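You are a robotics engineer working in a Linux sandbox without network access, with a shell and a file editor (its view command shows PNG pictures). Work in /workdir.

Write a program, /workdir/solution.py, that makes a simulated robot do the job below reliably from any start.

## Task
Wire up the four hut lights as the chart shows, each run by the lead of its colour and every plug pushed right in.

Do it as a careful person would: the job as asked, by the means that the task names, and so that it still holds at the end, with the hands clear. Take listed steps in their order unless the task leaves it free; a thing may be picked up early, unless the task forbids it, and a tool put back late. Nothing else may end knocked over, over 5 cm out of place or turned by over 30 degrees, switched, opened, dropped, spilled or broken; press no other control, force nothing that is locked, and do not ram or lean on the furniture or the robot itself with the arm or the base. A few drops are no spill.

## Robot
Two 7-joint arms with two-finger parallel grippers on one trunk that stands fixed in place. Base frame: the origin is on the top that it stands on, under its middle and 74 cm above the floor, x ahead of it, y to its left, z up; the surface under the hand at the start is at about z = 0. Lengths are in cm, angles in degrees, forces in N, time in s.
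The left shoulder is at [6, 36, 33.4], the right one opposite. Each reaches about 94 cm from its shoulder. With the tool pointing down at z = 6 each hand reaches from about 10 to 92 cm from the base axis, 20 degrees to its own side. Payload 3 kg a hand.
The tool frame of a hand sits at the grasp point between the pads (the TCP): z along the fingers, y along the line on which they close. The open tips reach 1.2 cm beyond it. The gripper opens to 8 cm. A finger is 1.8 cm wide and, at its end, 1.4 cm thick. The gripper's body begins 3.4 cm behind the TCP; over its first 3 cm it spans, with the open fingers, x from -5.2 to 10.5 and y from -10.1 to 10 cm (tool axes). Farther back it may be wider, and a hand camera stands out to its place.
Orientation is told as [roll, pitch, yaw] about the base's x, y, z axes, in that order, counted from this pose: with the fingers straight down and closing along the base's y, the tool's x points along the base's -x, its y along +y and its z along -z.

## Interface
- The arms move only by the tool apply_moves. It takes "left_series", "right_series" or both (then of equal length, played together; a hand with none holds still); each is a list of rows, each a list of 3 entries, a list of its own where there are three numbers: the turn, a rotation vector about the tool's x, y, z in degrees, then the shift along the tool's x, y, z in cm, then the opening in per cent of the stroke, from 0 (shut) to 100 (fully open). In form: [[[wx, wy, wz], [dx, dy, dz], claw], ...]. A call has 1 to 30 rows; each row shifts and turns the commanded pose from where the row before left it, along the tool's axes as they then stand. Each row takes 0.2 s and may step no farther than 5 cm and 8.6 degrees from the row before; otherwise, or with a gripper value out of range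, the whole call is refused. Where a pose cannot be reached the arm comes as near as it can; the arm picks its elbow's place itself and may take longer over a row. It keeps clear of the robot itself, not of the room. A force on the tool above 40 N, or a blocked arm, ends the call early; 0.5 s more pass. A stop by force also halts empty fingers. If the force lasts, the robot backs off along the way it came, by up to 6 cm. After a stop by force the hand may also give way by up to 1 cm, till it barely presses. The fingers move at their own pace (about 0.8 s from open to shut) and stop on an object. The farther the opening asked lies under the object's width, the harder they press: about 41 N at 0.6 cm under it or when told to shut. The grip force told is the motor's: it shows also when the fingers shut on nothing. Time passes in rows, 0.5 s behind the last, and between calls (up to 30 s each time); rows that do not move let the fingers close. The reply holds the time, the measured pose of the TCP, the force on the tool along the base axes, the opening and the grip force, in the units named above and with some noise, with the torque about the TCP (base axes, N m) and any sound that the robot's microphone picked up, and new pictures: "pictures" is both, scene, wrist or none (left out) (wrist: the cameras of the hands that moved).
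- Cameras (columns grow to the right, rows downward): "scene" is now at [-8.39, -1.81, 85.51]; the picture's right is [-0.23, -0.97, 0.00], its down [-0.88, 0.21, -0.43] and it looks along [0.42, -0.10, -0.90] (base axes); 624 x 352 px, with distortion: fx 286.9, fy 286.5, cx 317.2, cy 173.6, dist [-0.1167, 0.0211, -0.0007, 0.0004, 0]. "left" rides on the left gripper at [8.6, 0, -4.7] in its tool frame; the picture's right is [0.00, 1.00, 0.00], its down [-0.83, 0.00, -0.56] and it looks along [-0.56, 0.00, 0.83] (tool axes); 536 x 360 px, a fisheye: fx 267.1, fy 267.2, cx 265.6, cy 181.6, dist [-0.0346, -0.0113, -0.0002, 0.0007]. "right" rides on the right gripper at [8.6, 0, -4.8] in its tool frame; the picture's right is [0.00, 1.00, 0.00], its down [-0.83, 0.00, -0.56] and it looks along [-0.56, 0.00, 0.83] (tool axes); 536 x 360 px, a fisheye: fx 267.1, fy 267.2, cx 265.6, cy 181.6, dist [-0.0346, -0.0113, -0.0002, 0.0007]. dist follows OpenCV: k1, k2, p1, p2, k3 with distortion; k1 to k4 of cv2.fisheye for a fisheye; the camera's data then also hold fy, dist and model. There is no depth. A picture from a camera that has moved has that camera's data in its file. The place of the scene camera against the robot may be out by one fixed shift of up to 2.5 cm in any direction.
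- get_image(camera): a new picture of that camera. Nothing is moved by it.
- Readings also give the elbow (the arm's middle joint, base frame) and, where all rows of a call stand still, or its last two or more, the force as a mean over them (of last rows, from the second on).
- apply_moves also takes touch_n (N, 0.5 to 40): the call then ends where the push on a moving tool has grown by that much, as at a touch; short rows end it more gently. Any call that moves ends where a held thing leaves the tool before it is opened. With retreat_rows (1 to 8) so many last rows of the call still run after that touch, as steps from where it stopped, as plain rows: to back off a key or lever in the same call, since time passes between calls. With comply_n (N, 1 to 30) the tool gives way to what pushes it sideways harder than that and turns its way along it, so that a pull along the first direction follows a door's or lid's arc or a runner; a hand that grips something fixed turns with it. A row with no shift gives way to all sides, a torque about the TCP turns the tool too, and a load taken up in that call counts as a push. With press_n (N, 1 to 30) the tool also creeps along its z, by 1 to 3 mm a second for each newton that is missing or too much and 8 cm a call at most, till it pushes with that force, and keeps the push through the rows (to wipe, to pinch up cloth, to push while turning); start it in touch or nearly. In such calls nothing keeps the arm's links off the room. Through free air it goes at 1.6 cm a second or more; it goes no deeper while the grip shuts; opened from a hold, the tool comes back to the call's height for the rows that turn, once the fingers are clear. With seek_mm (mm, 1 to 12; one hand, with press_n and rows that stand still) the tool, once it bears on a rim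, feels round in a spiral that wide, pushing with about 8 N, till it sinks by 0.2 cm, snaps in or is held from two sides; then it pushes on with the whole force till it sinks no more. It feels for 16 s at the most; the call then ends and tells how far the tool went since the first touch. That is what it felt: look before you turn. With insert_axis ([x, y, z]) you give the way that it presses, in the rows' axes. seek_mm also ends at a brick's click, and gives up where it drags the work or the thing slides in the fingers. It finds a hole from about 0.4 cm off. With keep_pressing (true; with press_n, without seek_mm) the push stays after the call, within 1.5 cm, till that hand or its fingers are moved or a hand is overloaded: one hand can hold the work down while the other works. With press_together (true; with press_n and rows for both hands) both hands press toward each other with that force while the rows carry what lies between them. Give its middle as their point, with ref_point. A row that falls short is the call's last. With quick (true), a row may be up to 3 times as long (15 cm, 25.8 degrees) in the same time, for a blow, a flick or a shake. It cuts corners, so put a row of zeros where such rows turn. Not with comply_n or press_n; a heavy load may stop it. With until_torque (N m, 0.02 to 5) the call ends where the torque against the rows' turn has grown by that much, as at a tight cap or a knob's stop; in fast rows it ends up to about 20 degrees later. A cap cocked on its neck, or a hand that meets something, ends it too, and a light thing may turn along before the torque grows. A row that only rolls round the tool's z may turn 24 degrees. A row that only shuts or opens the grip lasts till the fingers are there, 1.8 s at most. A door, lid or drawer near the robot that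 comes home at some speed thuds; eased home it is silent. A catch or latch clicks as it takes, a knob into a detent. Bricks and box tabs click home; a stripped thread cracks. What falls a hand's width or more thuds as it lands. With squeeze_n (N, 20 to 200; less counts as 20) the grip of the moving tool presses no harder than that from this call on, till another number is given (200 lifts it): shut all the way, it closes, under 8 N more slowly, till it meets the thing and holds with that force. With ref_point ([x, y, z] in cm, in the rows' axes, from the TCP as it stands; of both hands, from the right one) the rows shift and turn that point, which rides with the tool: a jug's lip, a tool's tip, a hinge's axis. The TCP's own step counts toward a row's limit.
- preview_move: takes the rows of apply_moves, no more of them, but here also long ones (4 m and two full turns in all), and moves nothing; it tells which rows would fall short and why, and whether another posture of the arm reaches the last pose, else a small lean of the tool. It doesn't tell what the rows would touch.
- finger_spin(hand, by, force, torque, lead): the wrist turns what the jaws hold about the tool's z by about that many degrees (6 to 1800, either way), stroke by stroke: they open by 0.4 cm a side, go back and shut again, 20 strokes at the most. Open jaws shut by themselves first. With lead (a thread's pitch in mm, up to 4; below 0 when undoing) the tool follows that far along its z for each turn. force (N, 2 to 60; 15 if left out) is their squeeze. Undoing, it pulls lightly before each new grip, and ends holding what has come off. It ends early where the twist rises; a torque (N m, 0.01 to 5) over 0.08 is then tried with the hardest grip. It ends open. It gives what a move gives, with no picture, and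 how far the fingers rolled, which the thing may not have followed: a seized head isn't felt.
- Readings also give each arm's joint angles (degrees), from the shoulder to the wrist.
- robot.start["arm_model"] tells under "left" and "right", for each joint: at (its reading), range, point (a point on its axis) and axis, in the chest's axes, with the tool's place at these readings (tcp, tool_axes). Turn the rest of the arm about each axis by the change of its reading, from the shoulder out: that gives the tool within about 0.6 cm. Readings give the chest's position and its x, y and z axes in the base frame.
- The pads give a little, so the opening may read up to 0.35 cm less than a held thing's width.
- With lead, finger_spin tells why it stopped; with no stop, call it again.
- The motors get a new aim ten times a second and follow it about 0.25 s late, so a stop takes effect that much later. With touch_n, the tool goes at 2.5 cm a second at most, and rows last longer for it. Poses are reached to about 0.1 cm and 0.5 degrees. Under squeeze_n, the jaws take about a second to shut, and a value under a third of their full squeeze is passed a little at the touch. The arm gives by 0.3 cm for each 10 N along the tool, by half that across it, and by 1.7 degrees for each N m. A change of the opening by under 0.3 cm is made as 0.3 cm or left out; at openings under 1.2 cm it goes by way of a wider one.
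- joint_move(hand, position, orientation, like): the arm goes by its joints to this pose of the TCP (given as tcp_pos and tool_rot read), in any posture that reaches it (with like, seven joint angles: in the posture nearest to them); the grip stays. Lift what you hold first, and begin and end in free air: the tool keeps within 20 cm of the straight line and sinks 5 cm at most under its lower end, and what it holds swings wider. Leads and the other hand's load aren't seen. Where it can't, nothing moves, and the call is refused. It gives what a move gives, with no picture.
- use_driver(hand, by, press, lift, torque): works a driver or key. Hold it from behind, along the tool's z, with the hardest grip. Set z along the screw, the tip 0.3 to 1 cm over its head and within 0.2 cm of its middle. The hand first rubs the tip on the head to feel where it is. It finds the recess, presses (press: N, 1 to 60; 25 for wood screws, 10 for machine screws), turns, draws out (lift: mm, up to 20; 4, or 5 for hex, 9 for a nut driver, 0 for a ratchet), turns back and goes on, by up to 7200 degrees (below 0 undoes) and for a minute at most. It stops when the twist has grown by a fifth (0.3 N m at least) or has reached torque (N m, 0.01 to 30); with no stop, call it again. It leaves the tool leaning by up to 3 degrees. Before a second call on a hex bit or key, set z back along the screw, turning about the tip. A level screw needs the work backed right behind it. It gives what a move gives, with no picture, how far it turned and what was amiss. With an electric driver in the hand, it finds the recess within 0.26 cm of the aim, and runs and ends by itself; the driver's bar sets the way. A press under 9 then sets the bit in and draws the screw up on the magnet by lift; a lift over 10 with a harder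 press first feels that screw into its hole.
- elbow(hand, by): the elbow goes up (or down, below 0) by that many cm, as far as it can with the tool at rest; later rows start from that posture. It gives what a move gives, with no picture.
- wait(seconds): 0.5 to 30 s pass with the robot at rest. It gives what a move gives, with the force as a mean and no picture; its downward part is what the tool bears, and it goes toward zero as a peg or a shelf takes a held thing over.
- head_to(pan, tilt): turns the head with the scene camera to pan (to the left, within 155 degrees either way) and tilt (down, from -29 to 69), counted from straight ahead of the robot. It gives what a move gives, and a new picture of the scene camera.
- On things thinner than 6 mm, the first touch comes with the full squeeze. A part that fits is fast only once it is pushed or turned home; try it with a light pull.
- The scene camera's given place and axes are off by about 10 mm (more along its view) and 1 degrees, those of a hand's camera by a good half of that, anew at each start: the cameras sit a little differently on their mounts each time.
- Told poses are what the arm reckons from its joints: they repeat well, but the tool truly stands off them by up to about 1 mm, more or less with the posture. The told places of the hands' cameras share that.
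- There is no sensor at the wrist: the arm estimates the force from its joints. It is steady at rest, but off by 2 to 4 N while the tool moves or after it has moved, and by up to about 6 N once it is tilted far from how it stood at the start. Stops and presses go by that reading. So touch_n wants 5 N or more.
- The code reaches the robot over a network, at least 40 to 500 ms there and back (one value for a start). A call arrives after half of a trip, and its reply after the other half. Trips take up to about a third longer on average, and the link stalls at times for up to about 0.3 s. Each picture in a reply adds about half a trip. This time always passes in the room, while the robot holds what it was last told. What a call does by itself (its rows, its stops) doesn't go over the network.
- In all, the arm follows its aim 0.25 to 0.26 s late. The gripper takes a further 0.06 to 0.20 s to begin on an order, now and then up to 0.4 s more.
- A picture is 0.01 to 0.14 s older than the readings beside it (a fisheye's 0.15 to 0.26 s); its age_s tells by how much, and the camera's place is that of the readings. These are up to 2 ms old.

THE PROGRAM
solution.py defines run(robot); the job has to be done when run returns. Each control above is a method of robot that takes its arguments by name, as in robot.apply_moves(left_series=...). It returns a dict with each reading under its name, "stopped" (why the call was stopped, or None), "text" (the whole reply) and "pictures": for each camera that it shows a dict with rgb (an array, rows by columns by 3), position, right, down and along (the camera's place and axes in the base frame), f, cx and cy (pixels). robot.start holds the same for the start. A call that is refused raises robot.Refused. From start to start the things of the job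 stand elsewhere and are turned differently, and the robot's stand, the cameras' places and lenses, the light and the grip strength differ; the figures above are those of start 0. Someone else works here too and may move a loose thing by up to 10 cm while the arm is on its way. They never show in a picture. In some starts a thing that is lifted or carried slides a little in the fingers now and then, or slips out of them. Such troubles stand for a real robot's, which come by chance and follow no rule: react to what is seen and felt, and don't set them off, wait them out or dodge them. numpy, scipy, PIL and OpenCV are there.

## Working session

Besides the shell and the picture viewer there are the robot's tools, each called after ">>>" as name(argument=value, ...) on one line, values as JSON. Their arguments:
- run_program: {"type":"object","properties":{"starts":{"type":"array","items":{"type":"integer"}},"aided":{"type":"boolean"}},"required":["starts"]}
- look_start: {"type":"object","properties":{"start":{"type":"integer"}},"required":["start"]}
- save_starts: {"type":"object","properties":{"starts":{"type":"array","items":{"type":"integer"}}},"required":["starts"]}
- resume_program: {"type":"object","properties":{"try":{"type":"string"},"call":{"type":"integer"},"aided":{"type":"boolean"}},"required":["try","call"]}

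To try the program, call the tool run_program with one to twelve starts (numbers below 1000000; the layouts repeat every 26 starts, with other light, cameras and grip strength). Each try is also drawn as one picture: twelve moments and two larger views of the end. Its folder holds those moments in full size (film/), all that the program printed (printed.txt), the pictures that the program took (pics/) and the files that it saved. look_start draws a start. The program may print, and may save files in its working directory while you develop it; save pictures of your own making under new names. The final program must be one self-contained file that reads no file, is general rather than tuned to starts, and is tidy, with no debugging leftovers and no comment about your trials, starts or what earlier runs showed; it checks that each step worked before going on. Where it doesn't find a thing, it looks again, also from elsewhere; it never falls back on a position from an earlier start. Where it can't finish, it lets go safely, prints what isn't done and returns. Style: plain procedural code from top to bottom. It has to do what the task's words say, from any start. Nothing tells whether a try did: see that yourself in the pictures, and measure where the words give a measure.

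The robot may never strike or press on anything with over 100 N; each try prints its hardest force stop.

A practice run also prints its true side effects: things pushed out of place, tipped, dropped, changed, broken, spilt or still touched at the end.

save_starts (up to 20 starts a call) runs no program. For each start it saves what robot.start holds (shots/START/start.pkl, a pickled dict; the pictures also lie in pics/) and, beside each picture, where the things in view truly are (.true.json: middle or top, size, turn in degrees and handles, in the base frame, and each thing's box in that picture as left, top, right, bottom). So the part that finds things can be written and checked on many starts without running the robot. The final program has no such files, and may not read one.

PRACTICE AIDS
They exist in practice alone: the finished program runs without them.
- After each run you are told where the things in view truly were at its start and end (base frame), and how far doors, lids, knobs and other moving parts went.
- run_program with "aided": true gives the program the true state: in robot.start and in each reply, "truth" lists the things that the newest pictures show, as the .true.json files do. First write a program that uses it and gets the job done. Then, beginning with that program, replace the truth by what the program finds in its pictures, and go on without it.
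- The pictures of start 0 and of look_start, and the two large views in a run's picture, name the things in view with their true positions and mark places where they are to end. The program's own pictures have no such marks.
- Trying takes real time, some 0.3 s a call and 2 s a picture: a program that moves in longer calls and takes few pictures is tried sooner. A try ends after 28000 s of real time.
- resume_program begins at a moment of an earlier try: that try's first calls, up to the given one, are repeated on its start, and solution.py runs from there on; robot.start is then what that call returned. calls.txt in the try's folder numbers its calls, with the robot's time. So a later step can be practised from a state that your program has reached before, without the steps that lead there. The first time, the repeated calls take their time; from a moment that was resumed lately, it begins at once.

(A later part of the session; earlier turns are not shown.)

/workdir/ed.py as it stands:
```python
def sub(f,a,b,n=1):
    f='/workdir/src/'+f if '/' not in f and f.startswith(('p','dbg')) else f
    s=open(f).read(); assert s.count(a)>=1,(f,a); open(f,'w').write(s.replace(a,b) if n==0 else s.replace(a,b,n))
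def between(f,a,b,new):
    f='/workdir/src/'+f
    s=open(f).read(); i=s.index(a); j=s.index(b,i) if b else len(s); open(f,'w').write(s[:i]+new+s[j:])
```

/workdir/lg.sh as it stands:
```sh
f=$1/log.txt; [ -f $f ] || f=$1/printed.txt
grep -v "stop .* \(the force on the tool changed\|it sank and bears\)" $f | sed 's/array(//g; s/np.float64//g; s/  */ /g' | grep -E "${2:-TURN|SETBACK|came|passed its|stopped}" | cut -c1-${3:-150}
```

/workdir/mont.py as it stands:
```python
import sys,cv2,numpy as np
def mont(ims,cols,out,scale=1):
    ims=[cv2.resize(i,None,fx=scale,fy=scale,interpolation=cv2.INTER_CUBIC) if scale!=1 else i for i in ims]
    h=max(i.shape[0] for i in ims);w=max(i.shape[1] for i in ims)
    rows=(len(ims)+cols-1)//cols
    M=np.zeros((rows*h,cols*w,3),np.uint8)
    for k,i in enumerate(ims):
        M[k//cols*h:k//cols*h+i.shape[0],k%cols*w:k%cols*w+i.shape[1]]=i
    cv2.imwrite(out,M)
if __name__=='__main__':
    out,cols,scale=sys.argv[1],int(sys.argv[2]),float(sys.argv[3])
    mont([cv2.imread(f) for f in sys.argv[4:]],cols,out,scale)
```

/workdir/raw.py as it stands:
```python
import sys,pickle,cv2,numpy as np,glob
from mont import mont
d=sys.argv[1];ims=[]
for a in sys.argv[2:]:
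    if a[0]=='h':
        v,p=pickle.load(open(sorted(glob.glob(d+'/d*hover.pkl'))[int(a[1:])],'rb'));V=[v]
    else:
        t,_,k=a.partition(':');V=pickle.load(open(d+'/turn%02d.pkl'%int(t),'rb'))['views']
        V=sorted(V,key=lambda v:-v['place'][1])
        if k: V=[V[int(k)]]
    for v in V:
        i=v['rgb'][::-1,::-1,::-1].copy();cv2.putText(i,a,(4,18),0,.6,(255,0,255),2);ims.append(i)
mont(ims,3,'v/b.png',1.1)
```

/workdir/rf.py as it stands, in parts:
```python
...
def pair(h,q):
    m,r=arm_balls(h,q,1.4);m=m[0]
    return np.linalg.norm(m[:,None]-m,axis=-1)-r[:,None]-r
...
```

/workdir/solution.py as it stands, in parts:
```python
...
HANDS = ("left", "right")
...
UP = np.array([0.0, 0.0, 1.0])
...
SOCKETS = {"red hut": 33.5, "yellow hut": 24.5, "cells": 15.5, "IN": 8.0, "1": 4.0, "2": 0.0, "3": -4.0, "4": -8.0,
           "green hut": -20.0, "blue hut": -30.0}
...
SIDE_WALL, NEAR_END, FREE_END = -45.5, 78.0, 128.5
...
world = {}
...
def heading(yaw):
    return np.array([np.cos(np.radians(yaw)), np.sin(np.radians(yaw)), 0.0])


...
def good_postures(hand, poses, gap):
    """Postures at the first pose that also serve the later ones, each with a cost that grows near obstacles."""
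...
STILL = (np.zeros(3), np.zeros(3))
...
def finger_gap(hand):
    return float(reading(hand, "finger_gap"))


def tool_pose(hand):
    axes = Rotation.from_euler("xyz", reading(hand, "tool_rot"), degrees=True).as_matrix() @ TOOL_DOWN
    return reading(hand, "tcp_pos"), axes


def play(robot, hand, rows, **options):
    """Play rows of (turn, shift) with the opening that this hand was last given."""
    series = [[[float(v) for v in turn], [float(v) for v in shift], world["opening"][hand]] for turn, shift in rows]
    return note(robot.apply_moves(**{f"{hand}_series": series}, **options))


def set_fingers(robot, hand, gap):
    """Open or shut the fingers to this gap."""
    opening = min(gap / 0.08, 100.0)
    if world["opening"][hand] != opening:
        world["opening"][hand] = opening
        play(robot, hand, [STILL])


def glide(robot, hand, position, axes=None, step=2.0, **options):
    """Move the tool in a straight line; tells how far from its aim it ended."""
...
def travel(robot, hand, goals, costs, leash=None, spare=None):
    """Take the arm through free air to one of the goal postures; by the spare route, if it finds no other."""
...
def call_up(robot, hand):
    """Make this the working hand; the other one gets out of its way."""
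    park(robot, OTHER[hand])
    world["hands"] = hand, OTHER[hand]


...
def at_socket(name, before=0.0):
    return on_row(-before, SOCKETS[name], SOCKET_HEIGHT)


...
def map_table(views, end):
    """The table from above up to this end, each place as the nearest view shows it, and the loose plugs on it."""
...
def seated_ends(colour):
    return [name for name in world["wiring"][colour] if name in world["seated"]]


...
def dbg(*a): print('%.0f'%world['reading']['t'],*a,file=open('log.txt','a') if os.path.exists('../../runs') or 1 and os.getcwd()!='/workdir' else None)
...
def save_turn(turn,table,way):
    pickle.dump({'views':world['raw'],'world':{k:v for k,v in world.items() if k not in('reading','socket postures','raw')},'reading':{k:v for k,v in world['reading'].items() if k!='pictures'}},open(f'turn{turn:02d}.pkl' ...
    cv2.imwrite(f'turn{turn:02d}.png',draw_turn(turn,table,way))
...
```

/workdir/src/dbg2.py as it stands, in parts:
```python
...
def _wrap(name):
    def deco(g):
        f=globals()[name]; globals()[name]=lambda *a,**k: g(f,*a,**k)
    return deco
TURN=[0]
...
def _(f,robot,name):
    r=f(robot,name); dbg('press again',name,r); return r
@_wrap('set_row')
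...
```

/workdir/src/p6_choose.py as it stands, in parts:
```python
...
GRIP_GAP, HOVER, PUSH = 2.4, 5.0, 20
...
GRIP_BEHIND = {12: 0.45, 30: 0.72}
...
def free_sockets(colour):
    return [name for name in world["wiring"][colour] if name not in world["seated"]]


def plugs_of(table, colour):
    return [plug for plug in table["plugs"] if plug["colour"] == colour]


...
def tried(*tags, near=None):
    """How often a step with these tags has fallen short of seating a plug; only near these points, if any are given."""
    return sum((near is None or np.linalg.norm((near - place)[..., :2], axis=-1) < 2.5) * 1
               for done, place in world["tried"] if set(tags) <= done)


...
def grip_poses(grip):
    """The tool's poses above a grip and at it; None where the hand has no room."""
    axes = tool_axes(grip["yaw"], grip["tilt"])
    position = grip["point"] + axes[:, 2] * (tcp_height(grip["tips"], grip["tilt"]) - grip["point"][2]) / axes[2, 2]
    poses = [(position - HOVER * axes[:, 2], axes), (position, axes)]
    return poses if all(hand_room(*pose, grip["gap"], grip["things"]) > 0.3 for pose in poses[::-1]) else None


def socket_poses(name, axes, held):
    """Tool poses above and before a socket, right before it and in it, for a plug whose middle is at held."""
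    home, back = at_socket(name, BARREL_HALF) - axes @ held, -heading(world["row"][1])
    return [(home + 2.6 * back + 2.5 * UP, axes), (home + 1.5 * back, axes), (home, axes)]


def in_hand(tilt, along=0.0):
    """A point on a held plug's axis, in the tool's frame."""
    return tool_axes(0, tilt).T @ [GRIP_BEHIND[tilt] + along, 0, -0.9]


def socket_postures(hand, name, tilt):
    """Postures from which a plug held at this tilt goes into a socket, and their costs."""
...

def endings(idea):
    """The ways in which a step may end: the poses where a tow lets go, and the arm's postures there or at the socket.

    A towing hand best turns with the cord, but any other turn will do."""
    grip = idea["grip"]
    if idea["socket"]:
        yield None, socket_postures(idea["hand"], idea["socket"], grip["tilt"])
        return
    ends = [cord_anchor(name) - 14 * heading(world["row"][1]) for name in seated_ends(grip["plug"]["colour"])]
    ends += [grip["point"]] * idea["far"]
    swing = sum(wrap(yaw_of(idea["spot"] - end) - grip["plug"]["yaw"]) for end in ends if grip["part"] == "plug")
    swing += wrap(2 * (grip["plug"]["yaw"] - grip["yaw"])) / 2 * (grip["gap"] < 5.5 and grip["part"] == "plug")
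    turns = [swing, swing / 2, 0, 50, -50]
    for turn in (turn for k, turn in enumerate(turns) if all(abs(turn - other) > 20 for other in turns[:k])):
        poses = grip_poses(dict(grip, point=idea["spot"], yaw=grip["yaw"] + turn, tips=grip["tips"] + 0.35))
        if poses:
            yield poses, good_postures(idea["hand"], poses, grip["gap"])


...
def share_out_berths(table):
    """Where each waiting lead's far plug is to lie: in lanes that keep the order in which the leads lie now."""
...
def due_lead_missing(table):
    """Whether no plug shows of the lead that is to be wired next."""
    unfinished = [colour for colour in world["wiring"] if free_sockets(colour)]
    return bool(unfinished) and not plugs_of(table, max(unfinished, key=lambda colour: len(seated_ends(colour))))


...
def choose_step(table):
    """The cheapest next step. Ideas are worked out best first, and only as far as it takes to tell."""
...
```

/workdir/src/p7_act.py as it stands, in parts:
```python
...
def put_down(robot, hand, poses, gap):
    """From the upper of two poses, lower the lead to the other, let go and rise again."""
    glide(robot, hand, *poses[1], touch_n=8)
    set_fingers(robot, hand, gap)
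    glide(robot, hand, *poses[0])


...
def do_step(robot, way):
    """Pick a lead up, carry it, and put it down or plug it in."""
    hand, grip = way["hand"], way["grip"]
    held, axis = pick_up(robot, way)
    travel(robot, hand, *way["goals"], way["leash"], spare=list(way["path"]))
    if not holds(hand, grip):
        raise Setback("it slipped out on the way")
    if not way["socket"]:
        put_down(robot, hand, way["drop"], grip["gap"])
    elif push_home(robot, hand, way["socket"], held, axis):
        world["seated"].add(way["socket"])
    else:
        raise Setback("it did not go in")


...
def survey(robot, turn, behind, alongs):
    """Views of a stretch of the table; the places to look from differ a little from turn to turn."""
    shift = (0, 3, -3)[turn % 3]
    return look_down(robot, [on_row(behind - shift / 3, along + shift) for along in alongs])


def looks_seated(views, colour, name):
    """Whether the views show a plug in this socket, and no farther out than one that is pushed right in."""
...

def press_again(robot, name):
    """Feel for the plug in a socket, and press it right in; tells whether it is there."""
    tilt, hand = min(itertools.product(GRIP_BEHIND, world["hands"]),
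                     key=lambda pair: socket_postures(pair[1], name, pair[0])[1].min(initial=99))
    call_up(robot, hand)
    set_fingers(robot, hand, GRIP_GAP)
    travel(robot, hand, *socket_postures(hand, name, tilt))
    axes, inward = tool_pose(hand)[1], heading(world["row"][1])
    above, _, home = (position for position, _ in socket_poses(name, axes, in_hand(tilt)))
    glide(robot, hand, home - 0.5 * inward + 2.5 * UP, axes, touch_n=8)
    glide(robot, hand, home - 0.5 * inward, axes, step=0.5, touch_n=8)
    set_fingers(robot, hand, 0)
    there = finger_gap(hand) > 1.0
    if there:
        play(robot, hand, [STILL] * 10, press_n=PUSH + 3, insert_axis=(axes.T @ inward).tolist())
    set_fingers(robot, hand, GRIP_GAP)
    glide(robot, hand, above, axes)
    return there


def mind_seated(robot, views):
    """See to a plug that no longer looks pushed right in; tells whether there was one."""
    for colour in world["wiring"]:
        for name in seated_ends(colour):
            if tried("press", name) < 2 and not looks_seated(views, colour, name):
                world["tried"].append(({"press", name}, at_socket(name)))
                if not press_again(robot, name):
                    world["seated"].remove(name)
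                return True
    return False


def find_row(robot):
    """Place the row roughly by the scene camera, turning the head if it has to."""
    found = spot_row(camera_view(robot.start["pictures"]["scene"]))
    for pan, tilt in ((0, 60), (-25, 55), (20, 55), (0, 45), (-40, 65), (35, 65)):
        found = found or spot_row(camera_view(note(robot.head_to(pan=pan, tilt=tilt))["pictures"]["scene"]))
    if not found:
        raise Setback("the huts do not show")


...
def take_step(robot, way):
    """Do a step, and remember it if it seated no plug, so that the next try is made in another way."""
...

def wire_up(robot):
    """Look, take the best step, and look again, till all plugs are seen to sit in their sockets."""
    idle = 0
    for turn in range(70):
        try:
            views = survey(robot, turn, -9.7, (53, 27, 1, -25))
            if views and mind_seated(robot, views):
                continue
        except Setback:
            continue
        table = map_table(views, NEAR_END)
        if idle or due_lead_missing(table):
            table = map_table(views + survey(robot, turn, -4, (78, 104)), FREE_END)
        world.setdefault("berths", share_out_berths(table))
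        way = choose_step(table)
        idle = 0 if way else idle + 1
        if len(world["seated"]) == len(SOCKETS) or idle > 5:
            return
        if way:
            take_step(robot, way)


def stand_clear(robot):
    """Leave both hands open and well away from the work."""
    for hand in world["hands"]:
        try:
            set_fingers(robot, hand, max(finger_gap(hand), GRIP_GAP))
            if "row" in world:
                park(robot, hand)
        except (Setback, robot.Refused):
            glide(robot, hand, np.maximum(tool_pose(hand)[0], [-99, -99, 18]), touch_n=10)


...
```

```bash
cd /workdir && python raw.py runs/039_start60062 12; for s in 60080 60049 60047 60001 60041; do echo == $s; sh lg.sh runs/039_start$s "TURN|SETBACK|press again|WIDE|stop " 118 | sed 's/ cost.*//; s/tips 0.//'; done
```

```text
== 60080
109 TURN 0 red [35.4 19.8] 80 left tow cord [32.2 4.2] to [47.5 85.6] turn -13 tilt 8 tips -0.05
158 TURN 1 black [41.3 52.4] -75 left tow plug [41.3 52.4] to [33.5 89.6] turn -40 tilt 8 33
174 SETBACK it does not lie as it did
192 TURN 2 yellow [42.2 54.7] 109 left tow cord [41.6 40.2] to [40.4 77.5] turn -31 tilt 8 tips -0.05
218 stop left stopped in row 1 (left hand): the force on the tool passed its limit at 40 N (the readings are from afte
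245 TURN 3 blue [36.7 13.1] 81 left tow cord [35. 3.1] to [22.4 73.4] turn -2 tilt 8 tips -0.05
295 TURN 4 green [21. 3.7] 89 left tow plug [21. 3.7] to [29.3 40.6] turn 160 tilt 30 33
353 TURN 5 green [23.5 -8.4] -93 left tow plug [23.5 -8.4] to [ 27.1 -25.4] turn 0 tilt 8 33
396 TURN 6 green [ 27.2 -25.2] -96 left green hut turn 0 tilt 30 12
442 TURN 7 green [27.6 13.5] 90 right 4 turn 0 tilt 12 12
501 TURN 8 blue [25.8 31.2] -80 right tow plug [25.8 31.2] to [27.3 22.6] turn -160 tilt 8 33
548 TURN 9 blue [27.2 22.4] -89 right tow plug [27.2 22.4] to [27.2 -7.4] turn 0 tilt 8 33
598 TURN 10 blue [27.2 -7.4] -83 left tow plug [27.2 -7.4] to [ 25.2 -13.4] turn 0 tilt 8 33
651 TURN 11 blue [ 25.3 -13.3] -83 left blue hut turn 0 tilt 30 12
701 TURN 12 blue [26.1 2.3] 66 left 2 turn 0 tilt 12 12
752 TURN 13 black [34.9 37. ] -104 left IN turn -40 tilt 12 33
785 SETBACK it did not go in
817 TURN 14 yellow [34. 60.] 146 left tow plug [34. 60.] to [23.3 16.6] turn 0 tilt 30 33
877 TURN 15 yellow [45.4 32.3] 0 left tow plug [45.4 32.3] to [40.5 95.6] turn -40 tilt 8 33
936 TURN 16 black [38.4 44.3] -141 left tow plug [38.4 44.3] to [ 23.2 -13.4] turn 0 tilt 8 33
993 TURN 17 yellow [39.5 41.5] 70 left tow plug [39.5 41.5] to [40.5 95.6] turn -180 tilt 8 33
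1048 TURN 18 black [27.7 16.2] -150 right tow plug [27.7 16.2] to [19.2 1.6] turn 0 tilt 8 33
1108 TURN 19 black [19.6 3. ] -163 right IN turn 0 tilt 30 12
1166 TURN 20 black [40.1 38.5] 36 left cells turn -40 tilt 12 33
1228 TURN 21 yellow [34. 3.3] 2 left tow plug [34. 3.3] to [ 27.2 -10.4] turn -20 tilt 8 33
1246 SETBACK it did not come up
1287 press again cells False
1307 TURN 23 black [26.1 25.4] -6 right cells turn 40 tilt 12 33
1365 TURN 24 red [44. 47.6] -120 left tow plug [44. 47.6] to [27.2 -1.4] turn 0 tilt 8 33
1426 TURN 25 red [34.1 48.2] 101 left tow cord [35.2 43.4] to [47.5 96.7] turn -179 tilt 8 tips -0.05
1488 TURN 26 yellow [15.8 16.3] 119 left yellow hut turn 0 tilt 30 12
1549 TURN 27 yellow [30.2 47.6] 101 left 1 turn 20 tilt 30 12
1614 TURN 28 red [41.4 55.1] -104 left 3 turn 0 tilt 12 12
1671 TURN 29 red [22.7 26.6] 109 right red hut turn 0 tilt 30 12
== 60049
118 TURN 0 yellow [31.8 9.8] 107 left tow plug [31.8 9.8] to [47.2 95.5] turn 40 tilt -12 33
182 TURN 1 red [28.6 12.3] 89 left tow plug [28.6 12.3] to [ 40.2 101.5] turn 160 tilt -12 33
246 TURN 2 black [11.6 0.5] 118 left tow cord [ 18.5 -13.7] to [33.2 73.7] turn -2 tilt 8 tips -0.05
313 TURN 3 blue [38.8 49.5] 111 left tow cord [39.9 35.7] to [22.2 68.5] turn 156 tilt 8 tips -0.05
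369 TURN 4 green [16.5 12.9] 93 right tow plug [16.5 12.9] to [29.3 40.5] turn 0 tilt 8 33
430 TURN 5 green [ 20. -11.8] -101 left tow plug [ 20. -11.8] to [ 27.4 -25.5] turn 0 tilt 8 33
489 TURN 6 green [ 27.6 -25.3] -91 left green hut turn 0 tilt 30 12
538 TURN 7 green [30.3 13.2] 84 right 4 turn -20 tilt 30 12
613 TURN 8 blue [28.3 19.1] -89 right tow plug [28.3 19.1] to [27.4 -7.5] turn 0 tilt 8 33
671 TURN 9 blue [27.4 -7.2] -89 left tow plug [27.4 -7.2] to [ 27.4 -25.5] turn 0 tilt 8 33
729 TURN 10 blue [ 27.5 -25.5] -90 left blue hut turn 0 tilt 30 12
783 TURN 11 blue [27.9 2.5] 83 right 2 turn 0 tilt 12 12
855 TURN 12 black [36.8 39.7] -97 left IN turn 0 tilt 12 12
923 TURN 13 black [22.2 31.6] -180 right cells turn 0 tilt 30 12
999 TURN 14 yellow [38.9 44.8] -105 left 1 turn 20 tilt 12 12
1079 TURN 15 yellow [33.3 36.7] 78 right yellow hut turn -20 tilt 30 12
1148 TURN 16 red [35.1 47.7] -93 left 3 turn 0 tilt 12 12
1234 TURN 17 red [25.9 28.3] 87 right red hut turn 0 tilt 30 12
== 60047
119 TURN 0 red [30. 13.] 78 left tow plug [30. 13.] to [40.6 96.6] turn 160 tilt -12 33
176 TURN 1 black [34.9 47.8] 105 left tow plug [34.9 47.8] to [33.6 84.6] turn -180 tilt 8 33
234 TURN 2 blue [36. 14.2] 88 left tow cord [34.5 3. ] to [22.6 67.3] turn -55 tilt 8 tips -0.05
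294 TURN 3 yellow [38.4 3.3] 80 left tow cord [ 36. -10.3] to [47.6 76.6] turn 55 tilt -12 tips -0.05
353 TURN 4 green [17. -3.] 102 left tow plug [17. -3.] to [23.5 2.6] turn 0 tilt 30 33
408 TURN 5 green [23.7 2.4] 101 right tow plug [23.7 2.4] to [29.6 26.6] turn -180 tilt 8 33
472 TURN 6 green [ 25.5 -25.5] -98 left green hut turn 0 tilt 30 12
532 TURN 7 green [28.4 8.2] 90 left 4 turn -40 tilt 12 12
587 TURN 8 blue [21.5 26.9] -80 right tow plug [21.5 26.9] to [27.6 23.6] turn -160 tilt 8 33
646 TURN 9 blue [27.4 23.5] -82 right tow plug [27.4 23.5] to [25.6 17.6] turn 0 tilt 8 33
703 TURN 10 blue [25.5 17.7] -78 right tow plug [25.5 17.7] to [ 27.5 -12.4] turn -180 tilt 8 33
757 TURN 11 blue [ 27.6 -12.5] -78 left tow plug [ 27.6 -12.5] to [ 27.5 -21.4] turn 0 tilt 8 33
815 TURN 12 blue [ 27.7 -21.4] -79 left tow plug [ 27.7 -21.4] to [ 29.5 -33.4] turn 0 tilt 8 33
859 TURN 13 blue [ 29.3 -33.2] -79 right blue hut turn -20 tilt 30 12
906 SETBACK the right arm found no way
949 TURN 14 blue [27.6 -1.7] 83 left 2 turn -20 tilt 12 12
998 TURN 15 black [33.7 31.8] -89 left IN turn 0 tilt 12 12
1055 TURN 16 black [26.7 35.3] 78 right cells turn 40 tilt 30 12
1128 TURN 17 yellow [45.7 42.9] -118 left 1 turn 0 tilt 12 12
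1201 TURN 18 yellow [33. 31.8] 78 left yellow hut turn 20 tilt 30 12
1268 TURN 19 red [33.5 41.5] -97 left 3 turn 0 tilt 30 12
1341 TURN 20 red [26.6 23.7] 88 left red hut turn 0 tilt 30 12
== 60001
126 TURN 0 yellow [34.7 8.9] 95 left tow plug [34.7 8.9] to [ 47.4 100.6] turn -180 tilt -12 33
188 TURN 1 black [27.2 9.6] 90 left tow plug [27.2 9.6] to [40.4 94.6] turn 0 tilt 8 33
246 TURN 2 red [17.2 23.2] 102 left tow plug [17.2 23.2] to [ 33.4 106.6] turn 0 tilt 8 33
305 TURN 3 blue [30.3 26.5] 90 left tow plug [30.3 26.5] to [22.4 88.6] turn 40 tilt -12 33
362 TURN 4 green [22.7 14.1] 93 right tow plug [22.7 14.1] to [29.4 36.6] turn 0 tilt 8 33
427 TURN 5 green [ 21.2 -15.9] -99 left green hut turn 0 tilt 30 12
493 TURN 6 green [27.4 18.3] 78 right 4 turn 0 tilt 12 12
564 TURN 7 blue [33.7 36.8] -88 left blue hut turn 0 tilt 30 12
633 TURN 8 blue [21.5 7.1] 91 right 2 turn 0 tilt 12 12
693 TURN 9 black [31.6 41.9] -97 left IN turn -20 tilt 30 12
776 TURN 10 black [30.7 47.7] 78 left cells turn -20 tilt 12 33
851 TURN 11 red [36.2 53.8] 98 left tow plug [36.2 53.8] to [ 33.4 106.6] turn 0 tilt 8 33
918 TURN 12 yellow [41.4 47.7] -100 left 1 turn 0 tilt 12 12
1004 press again IN True
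1025 TURN 14 yellow [31. 42.4] 78 right yellow hut turn -20 tilt 30 12
1070 stop right stopped in row 3 (right hand): the force on the tool passed its limit at 40 N (the readings are from a
1101 TURN 15 red [31.9 54.4] -131 left 3 turn 0 tilt 12 12
1177 TURN 16 red [23.6 32.3] 82 right red hut turn 40 tilt 30 12
== 60041
120 TURN 0 yellow [33.5 7.6] 80 left tow plug [33.5 7.6] to [40.3 95.5] turn -40 tilt 8 33
179 TURN 1 red [21.1 25.6] 94 left tow plug [21.1 25.6] to [ 33.2 101.5] turn 20 tilt 8 33
243 TURN 2 black [35.8 1. ] 93 left tow cord [35.9 -4.1] to [47.3 84.3] turn -134 tilt 8 tips -0.05
301 TURN 3 blue [33.6 15. ] 77 left tow plug [33.6 15. ] to [22.3 83.5] turn -40 tilt 30 33
357 TURN 4 green [17.8 15.8] 90 right tow cord [18.1 6.6] to [29.3 25.5] turn 153 tilt 8 tips -0.05
424 TURN 5 green [ 19.7 -16.1] -110 left green hut turn 0 tilt 30 12
489 TURN 6 green [23.8 12.5] 90 right 4 turn 0 tilt 12 12
555 TURN 7 blue [27.3 31.1] -84 right tow plug [27.3 31.1] to [23.3 16.5] turn -180 tilt 8 33
606 TURN 8 blue [23.3 16.2] -82 right tow plug [23.3 16.2] to [ 27.4 -10.5] turn 0 tilt 8 33
664 TURN 9 blue [ 27.3 -10.6] -78 left blue hut turn 0 tilt 30 12
732 TURN 10 blue [24.1 2.7] 88 right 2 turn 0 tilt 12 12
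798 TURN 11 black [44.1 39.1] -101 left IN turn 0 tilt 12 12
869 TURN 12 black [35. 42.5] 89 right cells turn -40 tilt 12 33
898 SETBACK it does not lie as it did
918 TURN 13 black [35. 42.5] 89 right cells turn -40 tilt 12 33
987 TURN 14 yellow [32.7 39.9] -120 left 1 turn 0 tilt 30 12
1060 TURN 15 yellow [30.2 36.9] 79 right yellow hut turn -20 tilt 30 12
1124 TURN 16 red [31.5 48.2] -92 left 3 turn 0 tilt 12 12
1202 TURN 17 red [23.6 27.8] 82 right red hut turn 20 tilt 30 12
```

View /workdir/v/b.png

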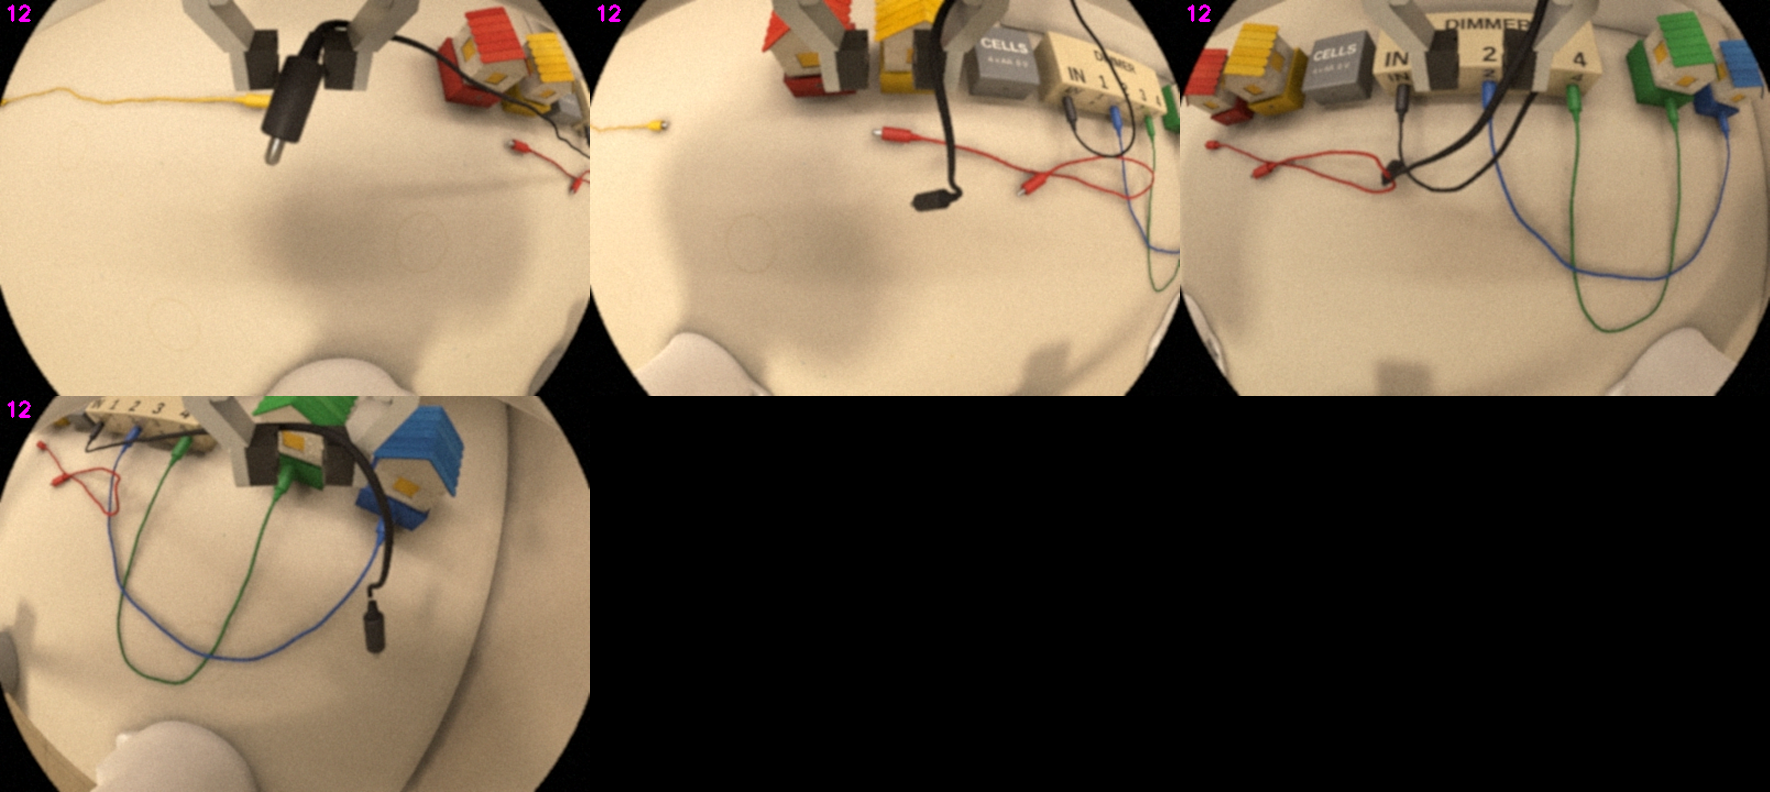

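```bash
cd /workdir && cat > /tmp/e.py <<'E'
from ed import sub,between
between('p7_act.py','def press_again(robot, name):','def find_row(robot):','''def press_again(robot, name):
    """Feel for the plug in a socket and press it right in; a socket that is found empty counts as free again."""
    tilt, hand = min(itertools.product(GRIP_BEHIND, HANDS), key=lambda pair: (
        socket_postures(pair[1], name, pair[0])[1].min(initial=99) + 0.25 * (pair[1] != world["hands"][0])))
    call_up(robot, hand)
    set_fingers(robot, hand, GRIP_GAP)
    travel(robot, hand, *socket_postures(hand, name, tilt))
    axes, inward = tool_pose(hand)[1], heading(world["row"][1])
    above, _, home = (position for position, _ in socket_poses(name, axes, in_hand(tilt)))
    glide(robot, hand, home - 0.3 * inward + 2.5 * UP, axes, touch_n=8)
    if glide(robot, hand, home - 0.3 * inward, axes, step=0.5, touch_n=8) < 0.6:
        set_fingers(robot, hand, 0)
        if finger_gap(hand) > 1.0:
            play(robot, hand, [STILL] * 12, press_n=PUSH + 2, insert_axis=(axes.T @ inward).tolist())
        else:
            world["seated"].remove(name)
        set_fingers(robot, hand, GRIP_GAP)
    glide(robot, hand, above, axes)


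def mind_seated(robot, views):
    """See to a plug that no longer looks pushed right in; tells whether there was one."""
    for colour in world["wiring"]:
        for name in seated_ends(colour):
            if tried("press", name) < 2 and not looks_seated(views, colour, name):
                world["tried"].append(({"press", name}, at_socket(name)))
                press_again(robot, name)
                return True
    return False


def press_all(robot):
    """Press every plug once more: a tug on its cord may have drawn it out by less than the pictures show."""
    for name in SOCKETS:
        for _ in range(2):
            try:
                press_again(robot, name)
                break
            except Setback:
                continue


''')
between('p7_act.py','def wire_up(robot):','def stand_clear(robot):','''def wire_up(robot):
    """Look, take the best step, and look again, till all plugs are felt and seen to sit in their sockets."""
    idle, pressed = 0, False
    for turn in range(70):
        try:
            views = survey(robot, turn, -9.7, (53, 27, 1, -25))
            if views and mind_seated(robot, views):
                continue
        except Setback:
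            continue
        if len(world["seated"]) == len(SOCKETS):
            if pressed:
                return
            press_all(robot)
            pressed = True
            continue
        table = map_table(views, NEAR_END)
        if idle or due_lead_missing(table):
            table = map_table(views + survey(robot, turn, -4, (78, 104)), FREE_END)
        world.setdefault("berths", share_out_berths(table))
        way = choose_step(table)
        if way:
            take_step(robot, way)
            idle, pressed = 0, False
        elif idle == 5:
            return
        else:
            idle += 1


''')
sub('p6_choose.py','''    unfinished = [colour for colour in world["wiring"] if free_sockets(colour)]
    return bool(unfinished) and not plugs_of(table, max(unfinished, key=lambda colour: len(seated_ends(colour))))
''','''    return not plugs_of(table, max(world["wiring"], key=lambda colour: (1, 2, 0)[len(seated_ends(colour))]))
''')
sub('p6_choose.py','''    return not plugs_of(table, max(world["wiring"], key=lambda colour: (1, 2, 0)[len(seated_ends(colour))]))
''','''    unfinished = [colour for colour in world["wiring"] if free_sockets(colour)]
    return not plugs_of(table, min(unfinished, key=lambda colour: len(free_sockets(colour))))
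''')
sub('p6_choose.py','''def endings(idea):''','''def release_gap(grip):
    """How far the fingers open to let go: well away from a cord, which may spring up and catch on a pad."""
    return max(grip["gap"], 5.0 * (grip["part"] == "cord"))


def endings(idea):''')
sub('p6_choose.py','''        poses = grip_poses(dict(grip, point=idea["spot"], yaw=grip["yaw"] + turn, tips=grip["tips"] + 0.35))
        if poses:
            yield poses, good_postures(idea["hand"], poses, grip["gap"])
''','''        poses = grip_poses(dict(grip, point=idea["spot"], yaw=grip["yaw"] + turn, tips=grip["tips"] + 0.35,
                                gap=release_gap(grip)))
        if poses:
            yield poses, good_postures(idea["hand"], poses, release_gap(grip))
''')
sub('p7_act.py','put_down(robot, hand, way["drop"], grip["gap"])','put_down(robot, hand, way["drop"], release_gap(grip))')
sub('dbg2.py','''    r=f(robot,name); dbg('press again',name,r); return r''','''    dbg('press again',name); f(robot,name); dbg('pressed',name,name in world['seated'])
@_wrap('press_all')
def _(f,robot):
    save_turn(TURN[0],map_table(world['raw'],NEAR_END),None); dbg('PRESS ALL'); f(robot)
@_wrap('stand_clear')
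def _(f,robot):
    if 'raw' in world: save_turn(TURN[0],map_table(world['raw'],NEAR_END),None)
    f(robot)''')
E
PYTHONPATH=. python /tmp/e.py && sh mk.sh && python -c "exec(open('solution.py').read())" && grep -n "opening\"\]\[hand\]\|finger_gap(hand)" src/p3_see.py src/p7_act.py | head -20
```

```text
src/p3_see.py:20:    return camera_view(dict(picture, hand=hand, tool=(*tool_pose(hand), finger_gap(hand))), world["mount"][hand])
src/p3_see.py:71:        if hand_room(*pose, finger_gap(hand)) > 3:
src/p3_see.py:72:            postures, cost = good_postures(hand, [pose], finger_gap(hand))
src/p7_act.py:7:    return grip["widths"][0] < finger_gap(hand) < grip["widths"][1]
src/p7_act.py:109:        if finger_gap(hand) < 1.0 or glide(robot, hand, before, axes, step=1.2, touch_n=10) > 0.6:
src/p7_act.py:142:    if world["opening"][hand] == 0 and holds(hand, grip) and tool_pose(hand)[0][2] > 3.5:
src/p7_act.py:201:        if finger_gap(hand) > 1.0:
src/p7_act.py:332:            set_fingers(robot, hand, max(finger_gap(hand), GRIP_GAP))
```

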